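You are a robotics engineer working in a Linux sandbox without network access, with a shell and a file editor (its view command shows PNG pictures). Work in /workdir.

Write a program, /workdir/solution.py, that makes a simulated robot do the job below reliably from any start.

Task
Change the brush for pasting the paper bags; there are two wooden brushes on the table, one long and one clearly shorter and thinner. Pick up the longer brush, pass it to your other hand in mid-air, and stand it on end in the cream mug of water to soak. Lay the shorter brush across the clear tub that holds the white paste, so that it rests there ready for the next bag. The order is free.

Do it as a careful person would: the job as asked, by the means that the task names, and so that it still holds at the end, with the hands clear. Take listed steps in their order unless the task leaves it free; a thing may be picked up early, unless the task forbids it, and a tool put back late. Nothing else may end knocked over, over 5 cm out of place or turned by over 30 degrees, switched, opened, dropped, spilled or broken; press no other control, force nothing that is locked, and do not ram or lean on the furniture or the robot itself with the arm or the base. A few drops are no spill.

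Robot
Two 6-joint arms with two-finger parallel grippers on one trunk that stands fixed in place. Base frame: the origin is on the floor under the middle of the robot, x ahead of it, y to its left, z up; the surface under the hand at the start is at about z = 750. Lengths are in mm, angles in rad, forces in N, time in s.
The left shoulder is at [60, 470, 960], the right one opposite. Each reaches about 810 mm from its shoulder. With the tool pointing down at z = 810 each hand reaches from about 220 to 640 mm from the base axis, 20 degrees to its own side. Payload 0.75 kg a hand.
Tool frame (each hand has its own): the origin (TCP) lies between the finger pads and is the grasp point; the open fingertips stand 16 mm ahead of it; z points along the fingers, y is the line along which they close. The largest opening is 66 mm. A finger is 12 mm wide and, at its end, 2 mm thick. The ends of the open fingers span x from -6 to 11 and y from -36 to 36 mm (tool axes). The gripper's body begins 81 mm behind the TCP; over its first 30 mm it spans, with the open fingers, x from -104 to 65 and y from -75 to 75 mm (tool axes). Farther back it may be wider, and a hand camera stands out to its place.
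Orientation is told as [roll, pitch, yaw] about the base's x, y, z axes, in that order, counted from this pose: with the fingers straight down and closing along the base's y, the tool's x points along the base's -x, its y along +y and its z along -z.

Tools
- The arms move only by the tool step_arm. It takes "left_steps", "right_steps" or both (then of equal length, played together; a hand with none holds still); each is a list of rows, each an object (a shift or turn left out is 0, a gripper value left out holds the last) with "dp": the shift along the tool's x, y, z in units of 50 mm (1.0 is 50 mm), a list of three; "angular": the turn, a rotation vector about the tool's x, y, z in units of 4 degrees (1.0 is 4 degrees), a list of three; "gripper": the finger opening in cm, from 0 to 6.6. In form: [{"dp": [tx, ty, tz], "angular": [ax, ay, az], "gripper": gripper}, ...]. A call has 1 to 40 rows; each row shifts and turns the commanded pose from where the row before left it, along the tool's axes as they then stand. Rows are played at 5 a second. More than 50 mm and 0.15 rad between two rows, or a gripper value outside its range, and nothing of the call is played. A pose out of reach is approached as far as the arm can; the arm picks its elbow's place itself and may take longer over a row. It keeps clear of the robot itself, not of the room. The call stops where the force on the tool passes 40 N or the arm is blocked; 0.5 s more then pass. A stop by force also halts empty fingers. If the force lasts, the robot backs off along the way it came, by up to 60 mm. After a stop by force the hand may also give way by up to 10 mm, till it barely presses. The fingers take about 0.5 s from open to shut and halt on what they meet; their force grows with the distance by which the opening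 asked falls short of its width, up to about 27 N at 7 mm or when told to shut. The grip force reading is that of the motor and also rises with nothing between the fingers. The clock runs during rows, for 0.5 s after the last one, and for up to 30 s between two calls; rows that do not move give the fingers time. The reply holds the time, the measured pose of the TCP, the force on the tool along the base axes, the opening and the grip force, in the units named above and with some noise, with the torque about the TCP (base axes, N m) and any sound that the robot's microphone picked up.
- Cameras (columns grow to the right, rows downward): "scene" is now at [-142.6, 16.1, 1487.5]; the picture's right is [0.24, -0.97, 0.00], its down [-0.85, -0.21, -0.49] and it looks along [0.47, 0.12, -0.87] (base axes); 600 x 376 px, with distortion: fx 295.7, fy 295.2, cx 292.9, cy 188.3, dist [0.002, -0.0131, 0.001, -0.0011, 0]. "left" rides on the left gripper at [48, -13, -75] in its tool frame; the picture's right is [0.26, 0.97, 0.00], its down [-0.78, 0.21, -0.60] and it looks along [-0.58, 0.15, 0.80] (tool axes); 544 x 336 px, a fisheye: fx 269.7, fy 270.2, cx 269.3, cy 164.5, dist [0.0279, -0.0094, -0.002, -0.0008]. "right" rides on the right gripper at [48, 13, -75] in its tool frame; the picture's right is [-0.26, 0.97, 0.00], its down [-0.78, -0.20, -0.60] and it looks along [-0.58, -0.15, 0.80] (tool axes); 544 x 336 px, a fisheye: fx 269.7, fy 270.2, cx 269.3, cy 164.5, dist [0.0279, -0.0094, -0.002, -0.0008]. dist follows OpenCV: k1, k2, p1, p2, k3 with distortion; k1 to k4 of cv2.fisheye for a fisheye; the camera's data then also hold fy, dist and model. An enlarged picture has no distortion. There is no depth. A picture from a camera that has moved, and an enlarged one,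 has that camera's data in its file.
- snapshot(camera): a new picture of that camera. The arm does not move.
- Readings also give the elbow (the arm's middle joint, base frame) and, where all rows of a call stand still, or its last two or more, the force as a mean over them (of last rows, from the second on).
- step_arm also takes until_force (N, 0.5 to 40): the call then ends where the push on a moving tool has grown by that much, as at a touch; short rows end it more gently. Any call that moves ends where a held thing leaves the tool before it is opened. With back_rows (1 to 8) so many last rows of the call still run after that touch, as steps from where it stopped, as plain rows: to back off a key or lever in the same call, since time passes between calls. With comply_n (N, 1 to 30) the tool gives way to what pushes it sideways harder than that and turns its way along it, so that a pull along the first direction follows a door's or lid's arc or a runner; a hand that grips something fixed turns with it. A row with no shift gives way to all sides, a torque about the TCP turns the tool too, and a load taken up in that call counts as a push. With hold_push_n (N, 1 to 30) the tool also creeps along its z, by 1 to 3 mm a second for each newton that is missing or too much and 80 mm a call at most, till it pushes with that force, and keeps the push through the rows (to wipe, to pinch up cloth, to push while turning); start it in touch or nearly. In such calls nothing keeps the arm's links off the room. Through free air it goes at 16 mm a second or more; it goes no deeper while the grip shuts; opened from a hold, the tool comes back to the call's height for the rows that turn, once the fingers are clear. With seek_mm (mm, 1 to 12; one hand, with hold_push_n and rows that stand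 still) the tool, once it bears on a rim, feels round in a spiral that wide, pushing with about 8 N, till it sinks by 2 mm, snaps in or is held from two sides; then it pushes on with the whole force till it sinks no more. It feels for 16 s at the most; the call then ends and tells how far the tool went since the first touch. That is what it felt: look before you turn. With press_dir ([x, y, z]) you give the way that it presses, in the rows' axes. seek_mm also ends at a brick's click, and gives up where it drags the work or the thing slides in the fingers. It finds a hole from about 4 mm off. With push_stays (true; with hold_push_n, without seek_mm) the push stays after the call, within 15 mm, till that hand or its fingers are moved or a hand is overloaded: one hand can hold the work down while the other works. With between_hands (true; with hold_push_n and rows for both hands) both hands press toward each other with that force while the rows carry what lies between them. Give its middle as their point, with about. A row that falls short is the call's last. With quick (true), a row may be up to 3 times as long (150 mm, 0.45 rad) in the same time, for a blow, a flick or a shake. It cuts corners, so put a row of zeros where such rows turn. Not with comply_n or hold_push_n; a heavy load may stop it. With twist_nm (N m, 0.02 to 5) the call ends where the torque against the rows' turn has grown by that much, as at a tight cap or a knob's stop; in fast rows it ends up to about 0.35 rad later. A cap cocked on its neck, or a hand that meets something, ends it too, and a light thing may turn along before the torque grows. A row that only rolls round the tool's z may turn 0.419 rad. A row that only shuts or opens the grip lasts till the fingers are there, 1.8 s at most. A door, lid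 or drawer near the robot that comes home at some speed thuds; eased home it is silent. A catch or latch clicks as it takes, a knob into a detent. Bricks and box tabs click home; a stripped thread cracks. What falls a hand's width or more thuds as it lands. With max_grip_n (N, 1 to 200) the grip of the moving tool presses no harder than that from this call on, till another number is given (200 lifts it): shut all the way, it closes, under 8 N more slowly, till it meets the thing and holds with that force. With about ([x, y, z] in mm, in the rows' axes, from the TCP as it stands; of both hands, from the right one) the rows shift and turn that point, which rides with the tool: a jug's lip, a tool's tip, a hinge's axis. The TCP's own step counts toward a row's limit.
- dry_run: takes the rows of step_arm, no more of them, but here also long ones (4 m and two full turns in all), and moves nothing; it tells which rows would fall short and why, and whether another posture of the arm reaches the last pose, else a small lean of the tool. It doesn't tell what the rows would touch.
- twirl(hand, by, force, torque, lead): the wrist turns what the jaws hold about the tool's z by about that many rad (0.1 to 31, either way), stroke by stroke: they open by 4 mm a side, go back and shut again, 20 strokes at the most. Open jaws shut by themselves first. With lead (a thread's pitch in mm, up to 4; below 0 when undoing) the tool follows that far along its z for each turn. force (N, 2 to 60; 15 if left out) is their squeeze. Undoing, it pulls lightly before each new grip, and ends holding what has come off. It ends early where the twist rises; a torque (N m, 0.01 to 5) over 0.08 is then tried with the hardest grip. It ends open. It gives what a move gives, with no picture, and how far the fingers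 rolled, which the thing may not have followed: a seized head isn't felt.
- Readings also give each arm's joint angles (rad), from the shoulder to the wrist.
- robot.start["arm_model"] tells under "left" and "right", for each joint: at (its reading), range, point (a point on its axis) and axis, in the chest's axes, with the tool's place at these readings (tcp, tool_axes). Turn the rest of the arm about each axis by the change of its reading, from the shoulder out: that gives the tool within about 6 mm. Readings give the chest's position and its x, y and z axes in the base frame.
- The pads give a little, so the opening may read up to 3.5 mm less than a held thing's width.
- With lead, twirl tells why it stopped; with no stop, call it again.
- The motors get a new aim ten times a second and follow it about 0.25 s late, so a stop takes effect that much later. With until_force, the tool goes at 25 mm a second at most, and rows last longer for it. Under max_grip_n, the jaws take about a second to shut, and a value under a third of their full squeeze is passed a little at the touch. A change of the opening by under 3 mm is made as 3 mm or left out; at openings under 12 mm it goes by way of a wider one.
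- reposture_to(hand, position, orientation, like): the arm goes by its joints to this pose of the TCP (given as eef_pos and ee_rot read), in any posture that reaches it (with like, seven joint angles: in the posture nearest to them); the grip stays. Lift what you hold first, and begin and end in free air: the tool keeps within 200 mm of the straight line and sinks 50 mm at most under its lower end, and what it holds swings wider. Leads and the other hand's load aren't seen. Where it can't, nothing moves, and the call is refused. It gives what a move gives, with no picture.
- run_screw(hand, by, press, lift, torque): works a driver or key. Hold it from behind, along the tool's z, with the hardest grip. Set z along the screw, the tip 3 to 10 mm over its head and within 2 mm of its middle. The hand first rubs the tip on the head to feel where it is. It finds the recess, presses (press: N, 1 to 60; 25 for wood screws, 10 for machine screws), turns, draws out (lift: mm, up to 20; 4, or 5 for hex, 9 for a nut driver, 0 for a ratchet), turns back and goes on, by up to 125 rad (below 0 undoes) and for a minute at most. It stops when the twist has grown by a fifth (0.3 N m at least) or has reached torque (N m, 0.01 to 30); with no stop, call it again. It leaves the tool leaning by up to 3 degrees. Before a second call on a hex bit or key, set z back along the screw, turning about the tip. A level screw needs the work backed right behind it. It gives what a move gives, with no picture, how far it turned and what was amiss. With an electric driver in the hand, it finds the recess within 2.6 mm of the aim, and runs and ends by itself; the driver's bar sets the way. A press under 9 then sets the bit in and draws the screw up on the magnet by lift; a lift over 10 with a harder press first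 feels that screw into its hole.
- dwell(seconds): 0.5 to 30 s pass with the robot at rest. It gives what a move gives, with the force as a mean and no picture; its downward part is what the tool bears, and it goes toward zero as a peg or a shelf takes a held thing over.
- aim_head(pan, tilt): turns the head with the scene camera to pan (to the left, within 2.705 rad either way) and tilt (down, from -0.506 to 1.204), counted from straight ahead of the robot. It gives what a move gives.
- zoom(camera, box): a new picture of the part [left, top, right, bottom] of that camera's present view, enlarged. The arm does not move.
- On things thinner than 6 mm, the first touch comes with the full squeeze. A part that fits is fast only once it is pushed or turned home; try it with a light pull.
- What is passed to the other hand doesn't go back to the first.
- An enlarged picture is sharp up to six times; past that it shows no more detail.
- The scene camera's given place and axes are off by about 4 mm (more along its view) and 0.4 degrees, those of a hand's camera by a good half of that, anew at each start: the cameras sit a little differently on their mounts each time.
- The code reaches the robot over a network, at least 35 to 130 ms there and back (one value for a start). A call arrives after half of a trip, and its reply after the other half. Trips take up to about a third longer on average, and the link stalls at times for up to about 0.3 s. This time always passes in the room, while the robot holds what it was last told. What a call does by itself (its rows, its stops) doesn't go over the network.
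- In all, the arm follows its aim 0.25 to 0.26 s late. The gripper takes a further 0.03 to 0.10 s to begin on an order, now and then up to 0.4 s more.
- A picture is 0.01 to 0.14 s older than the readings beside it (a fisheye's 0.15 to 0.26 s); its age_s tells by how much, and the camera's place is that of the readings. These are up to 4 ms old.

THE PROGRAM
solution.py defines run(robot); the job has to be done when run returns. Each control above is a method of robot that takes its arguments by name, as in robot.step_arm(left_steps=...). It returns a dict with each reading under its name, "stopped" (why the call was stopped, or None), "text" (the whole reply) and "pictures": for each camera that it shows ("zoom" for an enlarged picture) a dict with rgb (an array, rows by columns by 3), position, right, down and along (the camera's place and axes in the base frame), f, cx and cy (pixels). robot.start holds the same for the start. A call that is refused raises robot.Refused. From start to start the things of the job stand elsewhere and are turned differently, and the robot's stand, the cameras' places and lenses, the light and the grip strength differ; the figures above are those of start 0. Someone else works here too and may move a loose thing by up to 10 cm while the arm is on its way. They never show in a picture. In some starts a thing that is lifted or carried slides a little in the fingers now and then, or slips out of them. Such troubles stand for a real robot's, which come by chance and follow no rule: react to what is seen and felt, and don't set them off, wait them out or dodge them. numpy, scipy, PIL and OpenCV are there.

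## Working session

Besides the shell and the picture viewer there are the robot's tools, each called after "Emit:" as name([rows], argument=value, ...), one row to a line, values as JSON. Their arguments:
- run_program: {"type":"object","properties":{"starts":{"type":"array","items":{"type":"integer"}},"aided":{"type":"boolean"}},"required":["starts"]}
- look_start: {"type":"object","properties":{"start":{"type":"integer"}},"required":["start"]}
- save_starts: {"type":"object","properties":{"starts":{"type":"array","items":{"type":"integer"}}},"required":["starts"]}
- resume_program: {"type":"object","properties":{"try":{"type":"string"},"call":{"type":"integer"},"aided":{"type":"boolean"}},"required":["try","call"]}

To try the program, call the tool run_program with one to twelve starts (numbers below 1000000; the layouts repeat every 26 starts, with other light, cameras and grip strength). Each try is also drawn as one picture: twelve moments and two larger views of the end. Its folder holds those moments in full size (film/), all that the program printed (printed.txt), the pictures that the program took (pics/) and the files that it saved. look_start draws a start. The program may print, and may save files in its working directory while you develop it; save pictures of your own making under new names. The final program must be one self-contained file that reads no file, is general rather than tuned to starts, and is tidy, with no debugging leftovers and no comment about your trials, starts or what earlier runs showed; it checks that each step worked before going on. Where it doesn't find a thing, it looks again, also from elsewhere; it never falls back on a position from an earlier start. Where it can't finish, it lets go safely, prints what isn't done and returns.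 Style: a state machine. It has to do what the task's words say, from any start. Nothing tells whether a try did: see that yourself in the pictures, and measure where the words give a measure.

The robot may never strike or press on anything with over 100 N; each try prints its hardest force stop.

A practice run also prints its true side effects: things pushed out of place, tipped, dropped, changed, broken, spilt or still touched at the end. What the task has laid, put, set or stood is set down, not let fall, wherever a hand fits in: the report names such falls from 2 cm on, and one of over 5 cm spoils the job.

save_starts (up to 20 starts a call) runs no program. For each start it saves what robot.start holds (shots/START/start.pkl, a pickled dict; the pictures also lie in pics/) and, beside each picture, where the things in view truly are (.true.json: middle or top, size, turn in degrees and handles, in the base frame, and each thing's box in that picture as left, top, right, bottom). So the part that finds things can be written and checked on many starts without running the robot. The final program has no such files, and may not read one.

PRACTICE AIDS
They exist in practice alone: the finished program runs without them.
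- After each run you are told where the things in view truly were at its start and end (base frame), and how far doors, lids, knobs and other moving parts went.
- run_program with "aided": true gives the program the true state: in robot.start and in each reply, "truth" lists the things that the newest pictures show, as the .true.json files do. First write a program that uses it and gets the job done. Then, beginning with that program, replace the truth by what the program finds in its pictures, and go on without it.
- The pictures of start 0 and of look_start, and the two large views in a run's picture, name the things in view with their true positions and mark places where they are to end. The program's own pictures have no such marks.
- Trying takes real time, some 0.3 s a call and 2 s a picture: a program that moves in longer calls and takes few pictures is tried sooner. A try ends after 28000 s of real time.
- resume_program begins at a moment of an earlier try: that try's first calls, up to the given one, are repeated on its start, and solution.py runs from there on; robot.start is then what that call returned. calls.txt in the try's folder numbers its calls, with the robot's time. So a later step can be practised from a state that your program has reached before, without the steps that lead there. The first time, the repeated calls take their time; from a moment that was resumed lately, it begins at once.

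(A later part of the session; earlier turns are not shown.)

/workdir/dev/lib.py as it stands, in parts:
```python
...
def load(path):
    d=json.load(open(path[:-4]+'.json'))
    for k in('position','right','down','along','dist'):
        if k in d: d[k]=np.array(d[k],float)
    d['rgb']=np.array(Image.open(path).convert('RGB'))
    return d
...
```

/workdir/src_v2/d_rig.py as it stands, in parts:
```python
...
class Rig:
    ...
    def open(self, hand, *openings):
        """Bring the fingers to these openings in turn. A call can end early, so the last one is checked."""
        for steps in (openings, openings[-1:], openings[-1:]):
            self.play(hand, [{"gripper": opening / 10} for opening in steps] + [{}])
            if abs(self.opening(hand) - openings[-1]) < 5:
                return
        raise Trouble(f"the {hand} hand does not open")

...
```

Emit:
run_program(starts=[24,33,34,36,37,39,40,41,42,43], aided=true)

```text
start 24: the program ran to its end; ended at 160 s after 89 calls; force stops 0; side effects: none; picture: runs/020_start24/film.png
truly, at the start (base frame, mm): paste brush middle [614.0, 163.0, 811.0], turned 64.0 degrees; mug middle [639.0, -74.0, 797.0], turned 169.0 degrees; narrow brush middle [463.0, -25.0, 755.0], turned 58.0 degrees; paste tub middle [629.0, 163.0, 778.0], turned -81.0 degrees; bone folder middle [642.0, -189.0, 753.0], turned -18.0 degrees
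truly, at the end (base frame, mm): paste brush middle [693.0, -131.0, 898.0], turned 127.0 degrees; mug middle [639.0, -74.0, 797.0], turned 169.0 degrees; narrow brush middle [659.0, 167.0, 810.0], turned -170.0 degrees; paste tub middle [628.0, 164.0, 778.0], turned -81.0 degrees; paper sheet under the former middle [566.0, 492.0, 751.0], its own corners [[413.0, 718.0, 750.0], [424.0, 249.0, 751.0], [719.0, 289.0, 751.0], [708.0, 710.0, 750.0]], 100% lying open; half-made paper bag middle [568.0, 458.0, 754.0]; card mat middle [575.0, 462.0, 750.0], its own corners [[438.0, 691.0, 750.0], [426.0, 238.0, 750.0], [709.0, 251.0, 750.0], [725.0, 668.0, 750.0]], 100% lying open
Done.

start 33: the program ran to its end; ended at 144 s after 83 calls; force stops 0; side effects: none; picture: runs/020_start33/film.png
truly, at the start (base frame, mm): paste brush middle [464.0, 13.0, 811.0], turned 64.0 degrees; mug middle [487.0, -227.0, 797.0], turned 168.0 degrees; narrow brush middle [320.0, -27.0, 755.0], turned -63.0 degrees; paste tub middle [479.0, 13.0, 778.0], turned -81.0 degrees; starch paste middle [474.0, 27.0, 769.0]; half-made paper bag middle [418.0, 308.0, 754.0]; card mat middle [425.0, 312.0, 750.0], its own corners [[288.0, 541.0, 750.0], [276.0, 88.0, 750.0], [559.0, 101.0, 750.0], [575.0, 518.0, 750.0]], 100% lying open; paper sheet under the former middle [416.0, 342.0, 751.0], its own corners [[263.0, 568.0, 750.0], [274.0, 99.0, 751.0], [569.0, 139.0, 751.0], [558.0, 560.0, 750.0]], 100% lying open; cardboard former middle [503.0, 309.0, 753.0], turned -90.0 degrees
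truly, at the end (base frame, mm): paste brush middle [560.0, -264.0, 898.0], turned 150.0 degrees; mug middle [487.0, -227.0, 797.0], turned 168.0 degrees; narrow brush middle [474.0, 29.0, 810.0], turned 8.0 degrees; paste tub middle [479.0, 13.0, 778.0], turned -81.0 degrees; paper sheet under the former middle [416.0, 342.0, 751.0], its own corners [[263.0, 568.0, 750.0], [274.0, 99.0, 751.0], [569.0, 139.0, 751.0], [558.0, 560.0, 750.0]], 100% lying open; half-made paper bag middle [418.0, 308.0, 754.0]; card mat middle [425.0, 312.0, 750.0], its own corners [[288.0, 541.0, 750.0], [276.0, 88.0, 750.0], [559.0, 101.0, 750.0], [575.0, 518.0, 750.0]], 100% lying open; bone folder middle [492.0, -339.0, 753.0], turned -18.0 degrees; cardboard former middle [503.0, 309.0, 753.0], turned -90.0 degrees; paper bag middle [525.0, 661.0, 752.0]; paper bag middle [550.0, 700.0, 782.0]; paper bag middle [528.0, 708.0, 775.0]; paper bag middle [529.0, 703.0, 771.0]; paper bag middle [528.0, 700.0, 768.0]; paper bag middle [542.0, 705.0, 778.0]; paper bag middle [523.0, 699.0, 764.0]
Done.

start 34: the program ran to its end; ended at 180 s after 101 calls; force stops 0; side effects: none; picture: runs/020_start34/film.png
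truly, at the start (base frame, mm): paste brush middle [414.0, 63.0, 811.0], turned 64.0 degrees; mug middle [388.0, -186.0, 797.0], turned 2.0 degrees; narrow brush middle [239.0, -112.0, 755.0], turned -95.0 degrees; paste tub middle [429.0, 64.0, 778.0], turned -81.0 degrees; starch paste middle [424.0, 77.0, 769.0]; half-made paper bag middle [368.0, 358.0, 754.0]; card mat middle [375.0, 362.0, 750.0], its own corners [[238.0, 591.0, 750.0], [226.0, 138.0, 750.0], [509.0, 151.0, 750.0], [525.0, 568.0, 750.0]], 100% lying open; bone folder middle [442.0, -289.0, 753.0], turned -18.0 degrees; cardboard former middle [453.0, 359.0, 753.0], turned -90.0 degrees; paper sheet under the former middle [366.0, 392.0, 751.0], its own corners [[213.0, 618.0, 750.0], [224.0, 149.0, 751.0], [519.0, 189.0, 751.0], [508.0, 610.0, 750.0]], 100% lying open
truly, at the end (base frame, mm): paste brush middle [415.0, -141.0, 899.0], turned -140.0 degrees; mug middle [388.0, -186.0, 797.0], turned 2.0 degrees; narrow brush middle [432.0, 70.0, 810.0], turned -138.0 degrees; paste tub middle [429.0, 64.0, 778.0], turned -81.0 degrees; paper sheet under the former middle [366.0, 392.0, 751.0], its own corners [[213.0, 618.0, 750.0], [224.0, 149.0, 751.0], [519.0, 189.0, 751.0], [508.0, 610.0, 750.0]], 100% lying open; half-made paper bag middle [368.0, 358.0, 754.0]; card mat middle [375.0, 362.0, 750.0], its own corners [[238.0, 591.0, 750.0], [226.0, 138.0, 750.0], [509.0, 151.0, 750.0], [525.0, 568.0, 750.0]], 100% lying open; cardboard former middle [453.0, 359.0, 753.0], turned -90.0 degrees; bone folder middle [442.0, -289.0, 753.0], turned -18.0 degrees; paper bag middle [475.0, 711.0, 752.0]; paper bag middle [500.0, 750.0, 782.0]; paper bag middle [478.0, 758.0, 775.0]; paper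 bag middle [479.0, 753.0, 771.0]; paper bag middle [492.0, 755.0, 778.0]; paper bag middle [478.0, 750.0, 768.0]; paper bag middle [473.0, 749.0, 764.0]
lay_narrow: the tub is no longer where it was
Done.

start 36: the program ran to its end; ended at 149 s after 89 calls; force stops 0; side effects: none; picture: runs/020_start36/film.png
truly, at the start (base frame, mm): paste brush middle [464.0, 113.0, 811.0], turned 64.0 degrees; mug middle [457.0, -120.0, 797.0], turned 88.0 degrees; narrow brush middle [335.0, -11.0, 755.0], turned -100.0 degrees; paste tub middle [479.0, 113.0, 778.0], turned -81.0 degrees; bone folder middle [492.0, -239.0, 753.0], turned -18.0 degrees; starch paste middle [474.0, 127.0, 769.0]; half-made paper bag middle [418.0, 408.0, 754.0]; card mat middle [425.0, 412.0, 750.0], its own corners [[288.0, 641.0, 750.0], [276.0, 188.0, 750.0], [559.0, 201.0, 750.0], [575.0, 618.0, 750.0]], 100% lying open
truly, at the end (base frame, mm): paste brush middle [515.0, -160.0, 900.0], turned 167.0 degrees; mug middle [457.0, -120.0, 797.0], turned 88.0 degrees; narrow brush middle [463.0, 104.0, 810.0], turned 24.0 degrees; paste tub middle [479.0, 113.0, 778.0], turned -81.0 degrees; paper sheet under the former middle [416.0, 442.0, 751.0], its own corners [[263.0, 668.0, 750.0], [274.0, 199.0, 751.0], [569.0, 239.0, 751.0], [558.0, 660.0, 750.0]], 100% lying open; half-made paper bag middle [418.0, 408.0, 754.0]; card mat middle [425.0, 412.0, 750.0], its own corners [[288.0, 641.0, 750.0], [276.0, 188.0, 750.0], [559.0, 201.0, 750.0], [575.0, 618.0, 750.0]], 100% lying open; cardboard former middle [503.0, 409.0, 753.0], turned -90.0 degrees; bone folder middle [492.0, -239.0, 753.0], turned -18.0 degrees
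Done.

start 37: the program ran to its end; ended at 160 s after 99 calls; force stops 0; side effects: none; picture: runs/020_start37/film.png
truly, at the start (base frame, mm): paste brush middle [414.0, 163.0, 811.0], turned 64.0 degrees; mug middle [463.0, -100.0, 797.0], turned 177.0 degrees; narrow brush middle [234.0, 76.0, 755.0], turned 100.0 degrees; paste tub middle [429.0, 163.0, 778.0], turned -81.0 degrees; starch paste middle [424.0, 177.0, 769.0]; bone folder middle [442.0, -189.0, 753.0], turned -18.0 degrees; half-made paper bag middle [368.0, 458.0, 754.0]; card mat middle [375.0, 462.0, 750.0], its own corners [[238.0, 691.0, 750.0], [226.0, 238.0, 750.0], [509.0, 251.0, 750.0], [525.0, 668.0, 750.0]], 100% lying open; cardboard former middle [453.0, 459.0, 753.0], turned -90.0 degrees; paper sheet under the former middle [366.0, 492.0, 751.0], its own corners [[213.0, 718.0, 750.0], [224.0, 249.0, 751.0], [519.0, 289.0, 751.0], [508.0, 710.0, 750.0]], 100% lying open; spare blank middle [681.0, -34.0, 751.0], its own corners [[551.0, 178.0, 751.0], [546.0, -242.0, 751.0], [811.0, -245.0, 751.0], [816.0, 175.0, 751.0]], 100% lying open; spare blank middle [683.0, -38.0, 752.0], its own corners [[555.0, 175.0, 752.0], [546.0, -245.0, 752.0], [811.0, -250.0, 752.0], [820.0, 170.0, 752.0]], 100% lying open; spare blank middle [683.0, -35.0, 750.0], its own corners [[556.0, 178.0, 750.0], [546.0, -242.0, 750.0], [811.0, -249.0, 751.0], [821.0, 171.0, 750.0]], 100% lying open; spare blank middle [684.0, -28.0, 751.0], its own corners [[549.0, 181.0, 751.0], [554.0, -239.0, 751.0], [819.0, -237.0, 751.0], [814.0, 183.0, 751.0]], 100% lying open; spare blank middle [689.0, -28.0, 751.0], its own corners [[553.0, 180.0, 751.0], [560.0, -240.0, 751.0], [825.0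, -236.0, 751.0], [818.0, 184.0, 751.0]], 100% lying open; spare blank middle [687.0, -40.0, 750.0], its own corners [[550.0, 166.0, 750.0], [560.0, -253.0, 750.0], [825.0, -247.0, 750.0], [814.0, 173.0, 750.0]], 100% lying open
truly, at the end (base frame, mm): paste brush middle [513.0, -158.0, 903.0], turned 124.0 degrees; mug middle [463.0, -100.0, 797.0], turned 177.0 degrees; narrow brush middle [407.0, 162.0, 810.0], turned 8.0 degrees; paste tub middle [429.0, 164.0, 778.0], turned -81.0 degrees; half-made paper bag middle [368.0, 458.0, 754.0]; paper sheet under the former middle [366.0, 492.0, 751.0], its own corners [[213.0, 718.0, 750.0], [224.0, 249.0, 751.0], [519.0, 289.0, 751.0], [508.0, 710.0, 750.0]], 100% lying open; card mat middle [375.0, 462.0, 750.0], its own corners [[238.0, 691.0, 750.0], [226.0, 238.0, 750.0], [509.0, 251.0, 750.0], [525.0, 668.0, 750.0]], 100% lying open; cardboard former middle [453.0, 459.0, 753.0], turned -90.0 degrees; starch paste middle [428.0, 173.0, 770.0]; bone folder middle [442.0, -189.0, 753.0], turned -18.0 degrees
Done.

start 39: the program ran to its end; ended at 166 s after 99 calls; force stops 0; side effects: none; picture: runs/020_start39/film.png
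truly, at the start (base frame, mm): paste brush middle [514.0, 163.0, 811.0], turned 64.0 degrees; mug middle [525.0, -75.0, 797.0], turned -75.0 degrees; narrow brush middle [357.0, 111.0, 755.0], turned 110.0 degrees; paste tub middle [529.0, 164.0, 778.0], turned -81.0 degrees; bone folder middle [542.0, -189.0, 753.0], turned -18.0 degrees; starch paste middle [524.0, 177.0, 769.0]
truly, at the end (base frame, mm): paste brush middle [552.0, -116.0, 903.0], turned 118.0 degrees; mug middle [525.0, -75.0, 797.0], turned -74.0 degrees; narrow brush middle [514.0, 160.0, 810.0], turned 10.0 degrees; paste tub middle [529.0, 164.0, 778.0], turned -81.0 degrees; half-made paper bag middle [468.0, 458.0, 754.0]; paper sheet under the former middle [466.0, 492.0, 751.0], its own corners [[313.0, 718.0, 750.0], [324.0, 249.0, 751.0], [619.0, 289.0, 751.0], [608.0, 710.0, 750.0]], 100% lying open; card mat middle [475.0, 462.0, 750.0], its own corners [[338.0, 691.0, 750.0], [326.0, 238.0, 750.0], [609.0, 251.0, 750.0], [625.0, 668.0, 750.0]], 100% lying open; cardboard former middle [553.0, 459.0, 753.0], turned -90.0 degrees
Done.

start 40: the program ran to its end; ended at 154 s after 90 calls; force stops 0; side effects: none; picture: runs/020_start40/film.png
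truly, at the start (base frame, mm): paste brush middle [414.0, 163.0, 811.0], turned 64.0 degrees; mug middle [384.0, -75.0, 797.0], turned -109.0 degrees; narrow brush middle [243.0, 78.0, 755.0], turned -94.0 degrees; paste tub middle [429.0, 163.0, 778.0], turned -81.0 degrees; bone folder middle [442.0, -189.0, 753.0], turned -18.0 degrees; starch paste middle [424.0, 177.0, 769.0]; half-made paper bag middle [368.0, 458.0, 754.0]; card mat middle [375.0, 462.0, 750.0], its own corners [[238.0, 691.0, 750.0], [226.0, 238.0, 750.0], [509.0, 251.0, 750.0], [525.0, 668.0, 750.0]], 100% lying open; paper sheet under the former middle [366.0, 492.0, 751.0], its own corners [[213.0, 718.0, 750.0], [224.0, 249.0, 751.0], [519.0, 289.0, 751.0], [508.0, 710.0, 750.0]], 100% lying open; cardboard former middle [453.0, 459.0, 753.0], turned -90.0 degrees; spare blank middle [681.0, -34.0, 751.0], its own corners [[551.0, 178.0, 751.0], [546.0, -242.0, 751.0], [811.0, -245.0, 751.0], [816.0, 175.0, 751.0]], 100% lying open; spare blank middle [683.0, -38.0, 752.0], its own corners [[555.0, 175.0, 752.0], [546.0, -245.0, 752.0], [811.0, -250.0, 752.0], [820.0, 170.0, 752.0]], 100% lying open; spare blank middle [683.0, -35.0, 750.0], its own corners [[556.0, 178.0, 750.0], [546.0, -242.0, 750.0], [811.0, -249.0, 751.0], [821.0, 171.0, 750.0]], 100% lying open; spare blank middle [684.0, -28.0, 751.0], its own corners [[549.0, 181.0, 751.0], [554.0, -239.0, 751.0], [819.0, -237.0, 751.0], [814.0, 183.0, 751.0]], 100% lying open; spare blank middle [687.0, -40.0, 750.0], its own corners [[550.0, 166.0, 750.0], [560.0, -253.0, 750.0], [825.0, -247.0, 750.0], [814.0, 173.0, 750.0]], 100% lying open; spare blank middle [689.0, -28.0, 751.0], its own corners [[553.0, 180.0, 751.0], [560.0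, -240.0, 751.0], [825.0, -236.0, 751.0], [818.0, 184.0, 751.0]], 100% lying open
truly, at the end (base frame, mm): paste brush middle [437.0, -103.0, 902.0], turned 142.0 degrees; mug middle [384.0, -75.0, 797.0], turned -109.0 degrees; narrow brush middle [418.0, 162.0, 810.0], turned 9.0 degrees; paste tub middle [429.0, 164.0, 778.0], turned -81.0 degrees; half-made paper bag middle [368.0, 458.0, 754.0]; paper sheet under the former middle [366.0, 492.0, 751.0], its own corners [[213.0, 718.0, 750.0], [224.0, 249.0, 751.0], [519.0, 289.0, 751.0], [508.0, 710.0, 750.0]], 100% lying open; card mat middle [375.0, 462.0, 750.0], its own corners [[238.0, 691.0, 750.0], [226.0, 238.0, 750.0], [509.0, 251.0, 750.0], [525.0, 668.0, 750.0]], 100% lying open; cardboard former middle [453.0, 459.0, 753.0], turned -90.0 degrees; starch paste middle [420.0, 178.0, 770.0]; bone folder middle [442.0, -189.0, 753.0], turned -18.0 degrees
Done.

start 41: the program ran to its end; ended at 153 s after 85 calls; force stops 0; side effects: none; picture: runs/020_start41/film.png
truly, at the start (base frame, mm): paste brush middle [464.0, 13.0, 811.0], turned 64.0 degrees; mug middle [508.0, -247.0, 797.0], turned 179.0 degrees; narrow brush middle [374.0, -139.0, 755.0], turned -86.0 degrees; paste tub middle [479.0, 13.0, 778.0], turned -81.0 degrees; starch paste middle [474.0, 27.0, 769.0]; half-made paper bag middle [418.0, 308.0, 754.0]; card mat middle [425.0, 312.0, 750.0], its own corners [[288.0, 541.0, 750.0], [276.0, 88.0, 750.0], [559.0, 101.0, 750.0], [575.0, 518.0, 750.0]], 100% lying open; paper sheet under the former middle [416.0, 342.0, 751.0], its own corners [[263.0, 568.0, 750.0], [274.0, 99.0, 751.0], [569.0, 139.0, 751.0], [558.0, 560.0, 750.0]], 100%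 lying open; cardboard former middle [503.0, 309.0, 753.0], turned -90.0 degrees; bone folder middle [492.0, -339.0, 753.0], turned -18.0 degrees
truly, at the end (base frame, mm): paste brush middle [562.0, -300.0, 898.0], turned 125.0 degrees; mug middle [508.0, -247.0, 797.0], turned 179.0 degrees; narrow brush middle [488.0, -2.0, 810.0], turned -168.0 degrees; paste tub middle [479.0, 13.0, 778.0], turned -81.0 degrees; paper sheet under the former middle [416.0, 342.0, 751.0], its own corners [[263.0, 568.0, 750.0], [274.0, 99.0, 751.0], [569.0, 139.0, 751.0], [558.0, 560.0, 750.0]], 100% lying open; half-made paper bag middle [418.0, 308.0, 754.0]; card mat middle [425.0, 312.0, 750.0], its own corners [[288.0, 541.0, 750.0], [276.0, 88.0, 750.0], [559.0, 101.0, 750.0], [575.0, 518.0, 750.0]], 100% lying open; bone folder middle [492.0, -339.0, 753.0], turned -18.0 degrees; cardboard former middle [503.0, 309.0, 753.0], turned -90.0 degrees; paper bag middle [525.0, 661.0, 752.0]; paper bag middle [550.0, 700.0, 782.0]; paper bag middle [528.0, 708.0, 775.0]; paper bag middle [529.0, 703.0, 771.0]; paper bag middle [528.0, 700.0, 768.0]; paper bag middle [523.0, 699.0, 764.0]; paper bag middle [542.0, 705.0, 778.0]
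Done.

start 42: the program ran to its end; ended at 202 s after 121 calls; force stops 1, the hardest at 40 N; side effects: none; picture: runs/020_start42/film.png
truly, at the start (base frame, mm): paste brush middle [414.0, 63.0, 811.0], turned 64.0 degrees; mug middle [463.0, -185.0, 797.0], turned 163.0 degrees; narrow brush middle [260.0, -83.0, 755.0], turned 72.0 degrees; paste tub middle [429.0, 64.0, 778.0], turned -81.0 degrees; starch paste middle [424.0, 77.0, 769.0]; bone folder middle [442.0, -289.0, 753.0], turned -18.0 degrees; half-made paper bag middle [368.0, 358.0, 754.0]; card mat middle [375.0, 362.0, 750.0], its own corners [[238.0, 591.0, 750.0], [226.0, 138.0, 750.0], [509.0, 151.0, 750.0], [525.0, 568.0, 750.0]], 100% lying open; cardboard former middle [453.0, 359.0, 753.0], turned -90.0 degrees; paper sheet under the former middle [366.0, 392.0, 751.0], its own corners [[213.0, 618.0, 750.0], [224.0, 149.0, 751.0], [519.0, 189.0, 751.0], [508.0, 610.0, 750.0]], 100% lying open
truly, at the end (base frame, mm): paste brush middle [527.0, -234.0, 898.0], turned 138.0 degrees; mug middle [463.0, -185.0, 797.0], turned 163.0 degrees; narrow brush middle [413.0, 53.0, 810.0], turned 37.0 degrees; paste tub middle [429.0, 64.0, 778.0], turned -81.0 degrees; paper sheet under the former middle [366.0, 392.0, 751.0], its own corners [[213.0, 618.0, 750.0], [224.0, 149.0, 751.0], [519.0, 189.0, 751.0], [508.0, 610.0, 750.0]], 100% lying open; half-made paper bag middle [368.0, 358.0, 754.0]; card mat middle [375.0, 362.0, 750.0], its own corners [[238.0, 591.0, 750.0], [226.0, 138.0, 750.0], [509.0, 151.0, 750.0], [525.0, 568.0, 750.0]], 100% lying open; cardboard former middle [453.0, 359.0, 753.0], turned -90.0 degrees; bone folder middle [442.0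, -289.0, 753.0], turned -18.0 degrees; paper bag middle [475.0, 711.0, 752.0]; paper bag middle [500.0, 750.0, 782.0]; paper bag middle [478.0, 758.0, 775.0]; paper bag middle [479.0, 753.0, 771.0]; paper bag middle [492.0, 755.0, 778.0]; paper bag middle [478.0, 750.0, 768.0]; paper bag middle [473.0, 749.0, 764.0]
pick_narrow: the narrow brush is no longer where it was
pick_narrow: the left arm stopped: stopped in row 3 (left hand): the force on the tool passed its limit at 40 N (the readings are from after the stop); the commanded pose is now the measured one
Done.

start 43: the program ran to its end; ended at 151 s after 87 calls; force stops 0; side effects: none; picture: runs/020_start43/film.png
truly, at the start (base frame, mm): paste brush middle [514.0, 163.0, 811.0], turned 64.0 degrees; mug middle [538.0, -67.0, 797.0], turned 159.0 degrees; narrow brush middle [377.0, 66.0, 755.0], turned -103.0 degrees; paste tub middle [529.0, 164.0, 778.0], turned -81.0 degrees; starch paste middle [524.0, 177.0, 769.0]; bone folder middle [542.0, -189.0, 753.0], turned -18.0 degrees
truly, at the end (base frame, mm): paste brush middle [602.0, -119.0, 900.0], turned 137.0 degrees; mug middle [538.0, -67.0, 797.0], turned 159.0 degrees; narrow brush middle [520.0, 162.0, 819.0], turned 5.0 degrees; paste tub middle [529.0, 164.0, 778.0], turned -81.0 degrees; half-made paper bag middle [468.0, 458.0, 754.0]; paper sheet under the former middle [466.0, 492.0, 751.0], its own corners [[313.0, 718.0, 750.0], [324.0, 249.0, 751.0], [619.0, 289.0, 751.0], [608.0, 710.0, 750.0]], 100% lying open; card mat middle [475.0, 462.0, 750.0], its own corners [[338.0, 691.0, 750.0], [326.0, 238.0, 750.0], [609.0, 251.0, 750.0], [625.0, 668.0, 750.0]], 100% lying open; cardboard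 former middle [553.0, 459.0, 753.0], turned -90.0 degrees
Done.
```

```bash
cd /workdir && echo 43; awk '/STATE lay_narrow/{f=1} f' runs/020_start43/dbg.txt | cut -c1-170 | grep -v 'pic#'; echo 42; awk '/STATE pick_narrow/{f=1} f' runs/020_start42/dbg.txt | cut -c1-150 | grep -v 'pic#\|handle\|share\|score\|  mug\|  tub\|  long' | head -40; echo 34; awk '/STATE lay_narrow/{f=1} f' runs/020_start34/dbg.txt | cut -c1-170 | head -20
```

```text
43
STATE lay_narrow t125 cpu16
  plan cost 1.2 s 134 grip [134.3   0.   15.3] [-1. -0. -0.]
      t130 l n24 p[523.4 163.5 922.4] q[-31  40  56  -8  79 -35] F[-22  13  -5] w8.5 g33.2 
      t132 l n6 p[524.5 166.7 886.7] q[-31  43  57  -7  77 -35] F[-19  12  -2] w8.5 g33.6 
    tub score 0.78 paste 0.73 4011
    measure n47 whole[1 0] misfit 15.3 bias 0.22 d [-2.1 -0.7 -0.3] a [3.1 1. ]
  held mid[511.8 165.1 876.1] yaw3.2 el-0.6 TRUE [517.0, 165.0, 876.0] yaw3.0 el1 foot868.0
  lay change [ 2.1 -0.4 -0.2] [ 0.2 -0.4 -3.2]
      t136 l n7 p[525.8 164.8 843.5] q[-31  46  61  -7  70 -37] F[0 0 6] w8.5 g32.6 
      t138 l n4 p[524.5 164.9 837.7] q[-31  46  62  -8  69 -37] F[-2  2  3] w8.5 g32.9 
      t140 l n8 p[524.8 164.8 819.6] q[-31  47  63  -8  66 -37] F[-3  1  8] w8.5 g33.0 
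  lay error [ 0.  -0.9 -1.8]
    tub score 0.69 paste 0.49 3455
    measure n50 whole[1 0] misfit 14.6 bias 0.28 d [-1.8 -0.5 -0.3] a [2.9 0.5]
  held mid[512.5 162.3 808.9] yaw6.2 el0.1 TRUE [517.0, 162.0, 809.0] yaw6.0 el1 foot803.0
      t143 l n5 p[524.1 166.5 814.9] q[-31  47  63  -8  66 -37] F[-7  4  3] w24.2 g0.1 
      t146 l n10 p[520.3 168.2 870.4] q[-31  45  57  -7  77 -39] F[-2  1 -9] w24.2 g0.0 
STATE survey t146 cpu17
      t149 l n15 p[ 339.6  471.8 1084.4] q[  2 -16 102  -2  92   2] F[13 -1  6] w24.2 g0.0 
    mug share 0.89 ring 0.95
    tub score 0.76 paste 0.55 20354
    standing score 1.00 towards 315 veer 0 lean 34
    handle 1 narrow brush n55 whole[1 1] tufts[0. 1.] misfit 15.4 bias 0.02 mid[523.4 163.9 810.9] yaw3.7 el-3.9
  mug [549.6 -72.  845. ] 10 TRUE [538.0, -67.0, 797.0] yaw159.0 foot750.0
  tub [522.7 164.5 806. ] 96 TRUE [529.0, 164.0, 778.0] yaw-81.0 foot750.0
  long mid[ 594.9 -117.3  898.4] yaw135.0 el-56.0 TRUE [602.0, -119.0, 900.0] yaw137.0 el56 foot754.0
  narrow mid[523.4 163.9 810.9] yaw3.7 el-3.9 TRUE [520.0, 162.0, 819.0] yaw5.0 el7 foot798.0
42
STATE pick_narrow t106 cpu13
  plan left cost 1.4+1.2 s 135 z [-0.1 -0.2 -1. ]
      t112 l n2 p[ 341.7  475.  1081.1] q[  3 -14 101  -2  94   3] F[-2  0 -4] w37.6 g0.0 
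      t117 l n20 p[268.5 -39.  840.8] q[ -64   40   73  -11   58 -130] F[-8 18  1] w37.6 g0.1 
      t119 l n5 p[267.8 -50.6 828.4] q[ -64   43   71  -13   56 -130] F[-10  19   2] w37.6 g0.1 
    measure n14 whole[0 1] misfit 19.9 bias -0.08 d [-45.4  39.   -0.5] a [ 6.8 -1.5]
  standoff 65.0 error [ 43.8 -38.7  11.1] moved [ 22.7 -55.3   0.5]
      t121 l n7 p[ 289.7 -107.7  829.8] q[ -65   58   42  -11   70 -127] F[-14  32   0] w37.6 g0.1 
    measure n33 whole[0 1] misfit 3.8 bias 0.01 d [0.2 4.1 3.3] a [-0.4 -4.8]
  TROUBLE the narrow brush is no longer where it was
STATE recover t121 cpu15
      t123 l n5 p[ 291.1 -102.6  829.5] q[ -65   58   41  -11   72 -127] F[  6 -16  -2] w37.6 g0.1 
STATE survey t123 cpu15
      t128 l n22 p[ 346.2  472.6 1080.4] q[  2 -14 101  -2  93   2] F[14 -2  5] w37.6 g0.1 
  narrow mid[ 279.8 -129.9  755. ] yaw68.0 el0.0 TRUE [283.0, -135.0, 755.0] yaw68.0 el1 foot748.0
STATE pick_narrow t128 cpu17
  plan left cost 3.2+1.3 s 145 z [ 0.1 -0.3 -0.9]
      t134 l n2 p[ 344.8  472.7 1080.2] q[  2 -14 101  -2  93   2] F[9 0 2] w37.6 g0.0 
      t139 l n21 p[278.1 -71.1 838.6] q[-68  42  70  -1  50  47] F[-8 20  2] w37.6 g0.1 
      t140 l n5 p[280.3 -88.1 827. ] q[-68  46  66  -3  49  47] F[-9 22  2] w37.6 g0.0 
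    measure n55 whole[1 0] misfit 2.5 bias -0.03 d [6.7 2.7 2.9] a [ 3.  -3.6]
  standoff 65.0 error [8.9 2.6 0.8] moved [ 5.5  5.  -2.2]
      t142 l n6 p[288.6 -95.6 790.3] q[-67  51  63  -4  47  52] F[-10  23   4] w37.6 g0.0 
    measure n62 whole[1 0] misfit 1.9 bias -0.03 d [ 3.5 -0.4 -0.8] a [0.1 0.6]
  standoff 28 error [ 2.4 -0.6 -0.9] moved [ 5.   5.1 -1.5]
      t144 l n7 p[ 293.  -100.6  767.9] q[-67  55  61  -3  45  51] F[-12  31  15] w38.2 g2.2 
    measure n61 whole[1 0] misfit 3.1 bias -0.08 d [2.2 0.3 0.7] a [0.1 0.5]
  standoff 0 error [-0.5 -1.3  4.6] moved [ 5.4  5.  -2. ]
      t146 l n5 p[ 292.7 -101.5  767.8] q[-67  55  61  -3  45  51] F[-3  4  0] w37.6 g0.3 stopped in row 3 (left hand): the force on the tool passed i
   TEXT time: 145.8 | left_eef_pos: [292.7, -101.5, 767.8] | left_ee_rot: [0.239, -0.244, -2.068] | left_ft_force: [-3.2, 3.6, -0.3] | left_wrist_torq
  TROUBLE the left arm stopped: stopped in row 3 (left hand): the force on the tool passed its limit at 40 N (the readings are from after the stop); t
STATE recover t146 cpu19
      t148 l n10 p[283.2 -76.1 827.1] q[-67  44  69  -3  48  51] F[ 10 -24  -6] w37.6 g0.0 
STATE survey t148 cpu19
      t153 l n21 p[ 343.8  473.  1080.5] q[  2 -14 101  -2  93   2] F[12 -1  6] w37.6 g0.0 
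  narrow mid[ 279.8 -129.9  755. ] yaw68.0 el0.0 TRUE [283.0, -135.0, 755.0] yaw68.0 el1 foot748.0
STATE pick_narrow t153 cpu21
  plan left cost 3.0+1.7 s 135 z [-0.1 -0.5 -0.9]
      t159 l n2 p[ 342.4  473.4 1080. ] q[  2 -14 101  -2  93   2] F[10  0  3] w37.6 g0.1 
      t164 l n21 p[298.3 -66.3 835.9] q[ -59   42   74  -28   46 -110] F[-10  18   3] w37.6 g0.0 
34
STATE lay_narrow t121 cpu15
  plan cost 1.8 s 113 grip [108.7  -0.  -20.1] [-1.  -0.   0.3]
      t129 l n33 p[398.9  54.6 920.3] q[-56  33  70  14  69 -69] F[-10  12   1] w7.8 g27.9 
      t131 l n6 p[404.5  52.4 891.4] q[-56  36  71  15  66 -70] F[ 2 -5  6] w7.8 g27.9 
      t132 l n4 p[402.3  56.6 883.9] q[-56  36  71  16  67 -70] F[-1  1  2] w7.8 g27.6 
    pic#24 zoom
    tub score 0.76 paste 0.58 3400
    measure n47 whole[1 0] misfit 7.0 bias 0.09 d [ 0.   2.  -0.2] a [-1.3  0. ]
  held mid[416.4  57.1 874.2] yaw10.6 el0.1 TRUE [421.0, 62.0, 870.0] yaw11.0 el3 foot860.0
  lay change [-0.3  2.  -0.2] [ 0.2 -0.2  1.3]
      t136 l n7 p[400.4  59.2 839.2] q[-56  39  75  17  60 -71] F[ 5 -5  6] w7.8 g27.7 
      t139 l n8 p[401.8  55.5 822. ] q[-56  41  76  17  57 -72] F[ 0 -1 10] w7.8 g28.6 
  lay error [ 1.2 -2.   1.6]
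    pic#25 zoom
    tub score 0.52 paste 0.30 2725
    measure n42 whole[1 0] misfit 8.7 bias 0.27 d [ 2.9  2.8 -0.3] a [-1.3  0.6]
  held mid[418.9  55.1 812.4] yaw8.8 el-0.0 TRUE [421.0, 60.0, 808.0] yaw9.0 el1 foot801.0
  TROUBLE the tub is no longer where it was
STATE recover t139 cpu17
      t143 l n10 p[394.8  63.6 861.6] q[-56  38  73  15  66 -69] F[-2  3 -9] w7.8 g28.2 
```

```bash
cd /workdir && ls runs/020_start43/pics/*.png | tail -7; ls runs/020_start34/pics/*.png | tail -14; cat dev/mont.py
```

```text
runs/020_start43/pics/085_left.png
runs/020_start43/pics/093_zoom.png
runs/020_start43/pics/099_zoom.png
runs/020_start43/pics/105_zoom.png
runs/020_start43/pics/106_zoom.png
runs/020_start43/pics/107_zoom.png
runs/020_start43/pics/108_zoom.png
runs/020_start34/pics/080_left.png
runs/020_start34/pics/082_left.png
runs/020_start34/pics/091_zoom.png
runs/020_start34/pics/096_zoom.png
runs/020_start34/pics/101_zoom.png
runs/020_start34/pics/102_zoom.png
runs/020_start34/pics/103_zoom.png
runs/020_start34/pics/104_zoom.png
runs/020_start34/pics/109_zoom.png
runs/020_start34/pics/115_zoom.png
runs/020_start34/pics/121_zoom.png
runs/020_start34/pics/122_zoom.png
runs/020_start34/pics/123_zoom.png
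runs/020_start34/pics/124_zoom.png
import sys
from PIL import Image, ImageDraw
def mont(files,out,cols=3,scale=1.0,labels=None):
    ims=[Image.open(f).convert('RGB') if isinstance(f,str) else Image.fromarray(f) for f in files]
    ims=[i.resize((int(i.width*scale),int(i.height*scale)),Image.LANCZOS) if scale!=1 else i for i in ims]
    w=max(i.width for i in ims);h=max(i.height for i in ims)
    W=Image.new('RGB',(w*cols,h*((len(ims)+cols-1)//cols)))
    for k,i in enumerate(ims):
        W.paste(i,(w*(k%cols),h*(k//cols)))
        lab=labels[k] if labels else ('/'.join(files[k].split('/')[-3:]) if isinstance(files[k],str) else str(k))
        ImageDraw.Draw(W).text((w*(k%cols)+3,h*(k//cols)+2),lab,fill=(0,255,255))
    W.save(out)
if __name__=='__main__':
    mont(sys.argv[4:],sys.argv[1],int(sys.argv[2]),float(sys.argv[3]))
```

```bash
cd /workdir && python3 dev/mont.py /tmp/m.png 3 0.8 runs/020_start43/pics/099_zoom.png runs/020_start43/pics/105_zoom.png runs/020_start43/pics/107_zoom.png runs/020_start34/pics/091_zoom.png runs/020_start34/pics/096_zoom.png runs/020_start34/pics/115_zoom.png; ls runs/020_start43/film | tail -4
```

```text
08_109s.png
09_122s.png
10_137s.png
11_151s.png
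```

View /tmp/m.png

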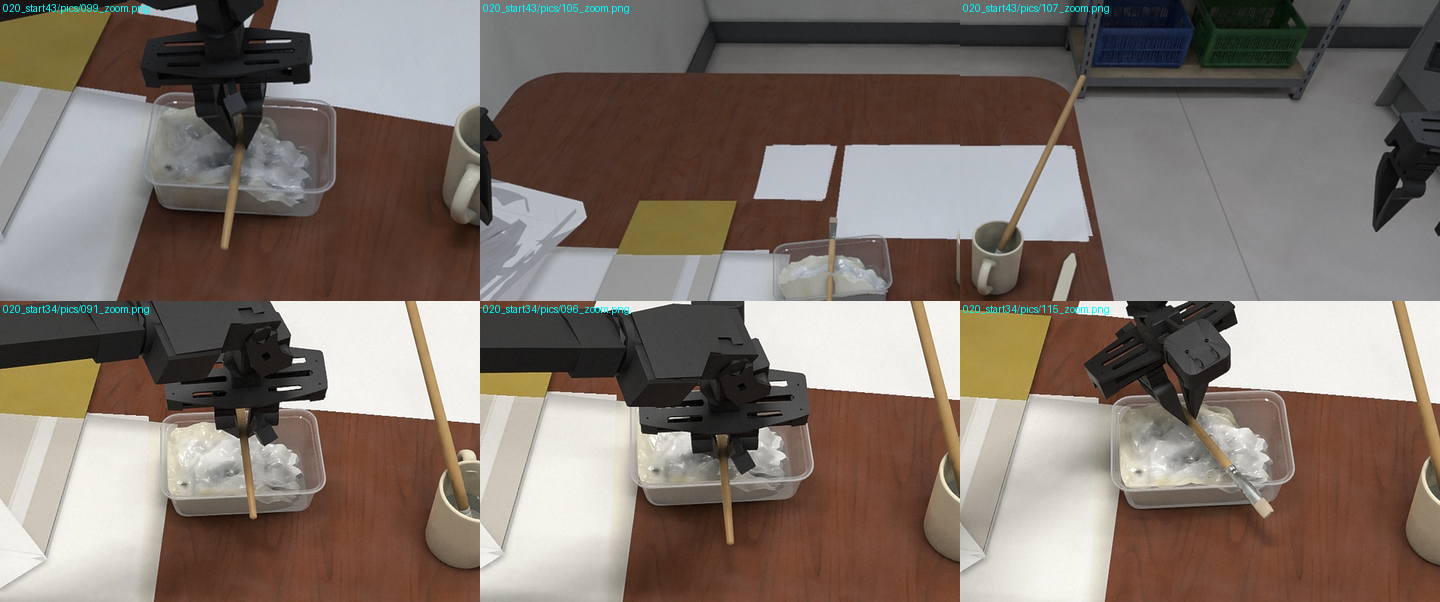

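```bash
cd /workdir && python3 - <<'EOF'
from PIL import Image
import glob
a=Image.open('runs/020_start43/pics/099_zoom.png').crop((160,60,440,330)).resize((700,675),Image.LANCZOS)
b=Image.open('runs/020_start43/pics/106_zoom.png'); print(b.size)
b=b.crop((330,0,560,220)).resize((700,670),Image.LANCZOS)
W=Image.new('RGB',(1400,675)); W.paste(a,(0,0)); W.paste(b,(700,0)); W.save('/tmp/m.png')
EOF
cd dev; python3 - <<'EOF'
import pickle,glob
for r in sorted(glob.glob('/workdir/runs/019_*')+glob.glob('/workdir/runs/020_*')):
    L=[]
    with open(r+'/log.pkl','rb') as f:
        while True:
            try: L.append(pickle.load(f))
            except EOFError: break
    L=[l for l in L if isinstance(l,dict)]
    out=[]
    for l in L:
        for t in l['truth']:
            if 'paste' in t['name'] and t['name'] not in('paste brush','paste tub'): out.append(t)
    print(r[-11:], len(out), {t['name'] for l in L for t in l['truth']} if r.endswith('43') else '')
EOF
python3 -c "
import json
d=json.load(open('/workdir/shots/2/pics/000_scene.true.json')) if __import__('os').path.exists('/workdir/shots/2/pics/000_scene.true.json') else None
print([t for t in (d if isinstance(d,list) else d.get('things',d)) if 'paste' in str(t.get('name'))])"
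```

```text
(600, 377)
/019_start1 0 
019_start19 0 
/019_start2 0 
019_start24 0 
/019_start6 0 
/019_start9 0 
020_start24 0 
020_start33 0 
020_start34 0 
020_start36 0 
020_start37 0 
020_start39 0 
020_start40 0 
020_start41 0 
020_start42 0 
020_start43 0 {'narrow brush', 'bone folder', 'paste brush', 'cardboard former', 'mug', 'paste tub'}
[{'name': 'paste brush', 'centre': [414.0, 163.0, 811.0], 'size': [341.0, 17.0, 12.0], 'yaw': 64.0, 'tilt': 0, 'foot_top_z': [805.0, 818.0], 'box': [181, 135, 283, 176]}, {'name': 'paste tub', 'centre': [429.0, 163.0, 778.0], 'size': [178.0, 120.0, 56.0], 'yaw': -81.0, 'tilt': 0, 'foot_top_z': [750.0, 806.0], 'box': [199, 134, 263, 179]}, {'name': 'starch paste', 'centre': [424.0, 177.0, 769.0], 'corners': [[475.0, 128.0, 765.0], [456.0, 244.0, 762.0], [378.0, 232.0, 763.0], [389.0, 113.0, 771.0]], 'top_z': 794.0, 'box': [203, 141, 257, 178]}]
```

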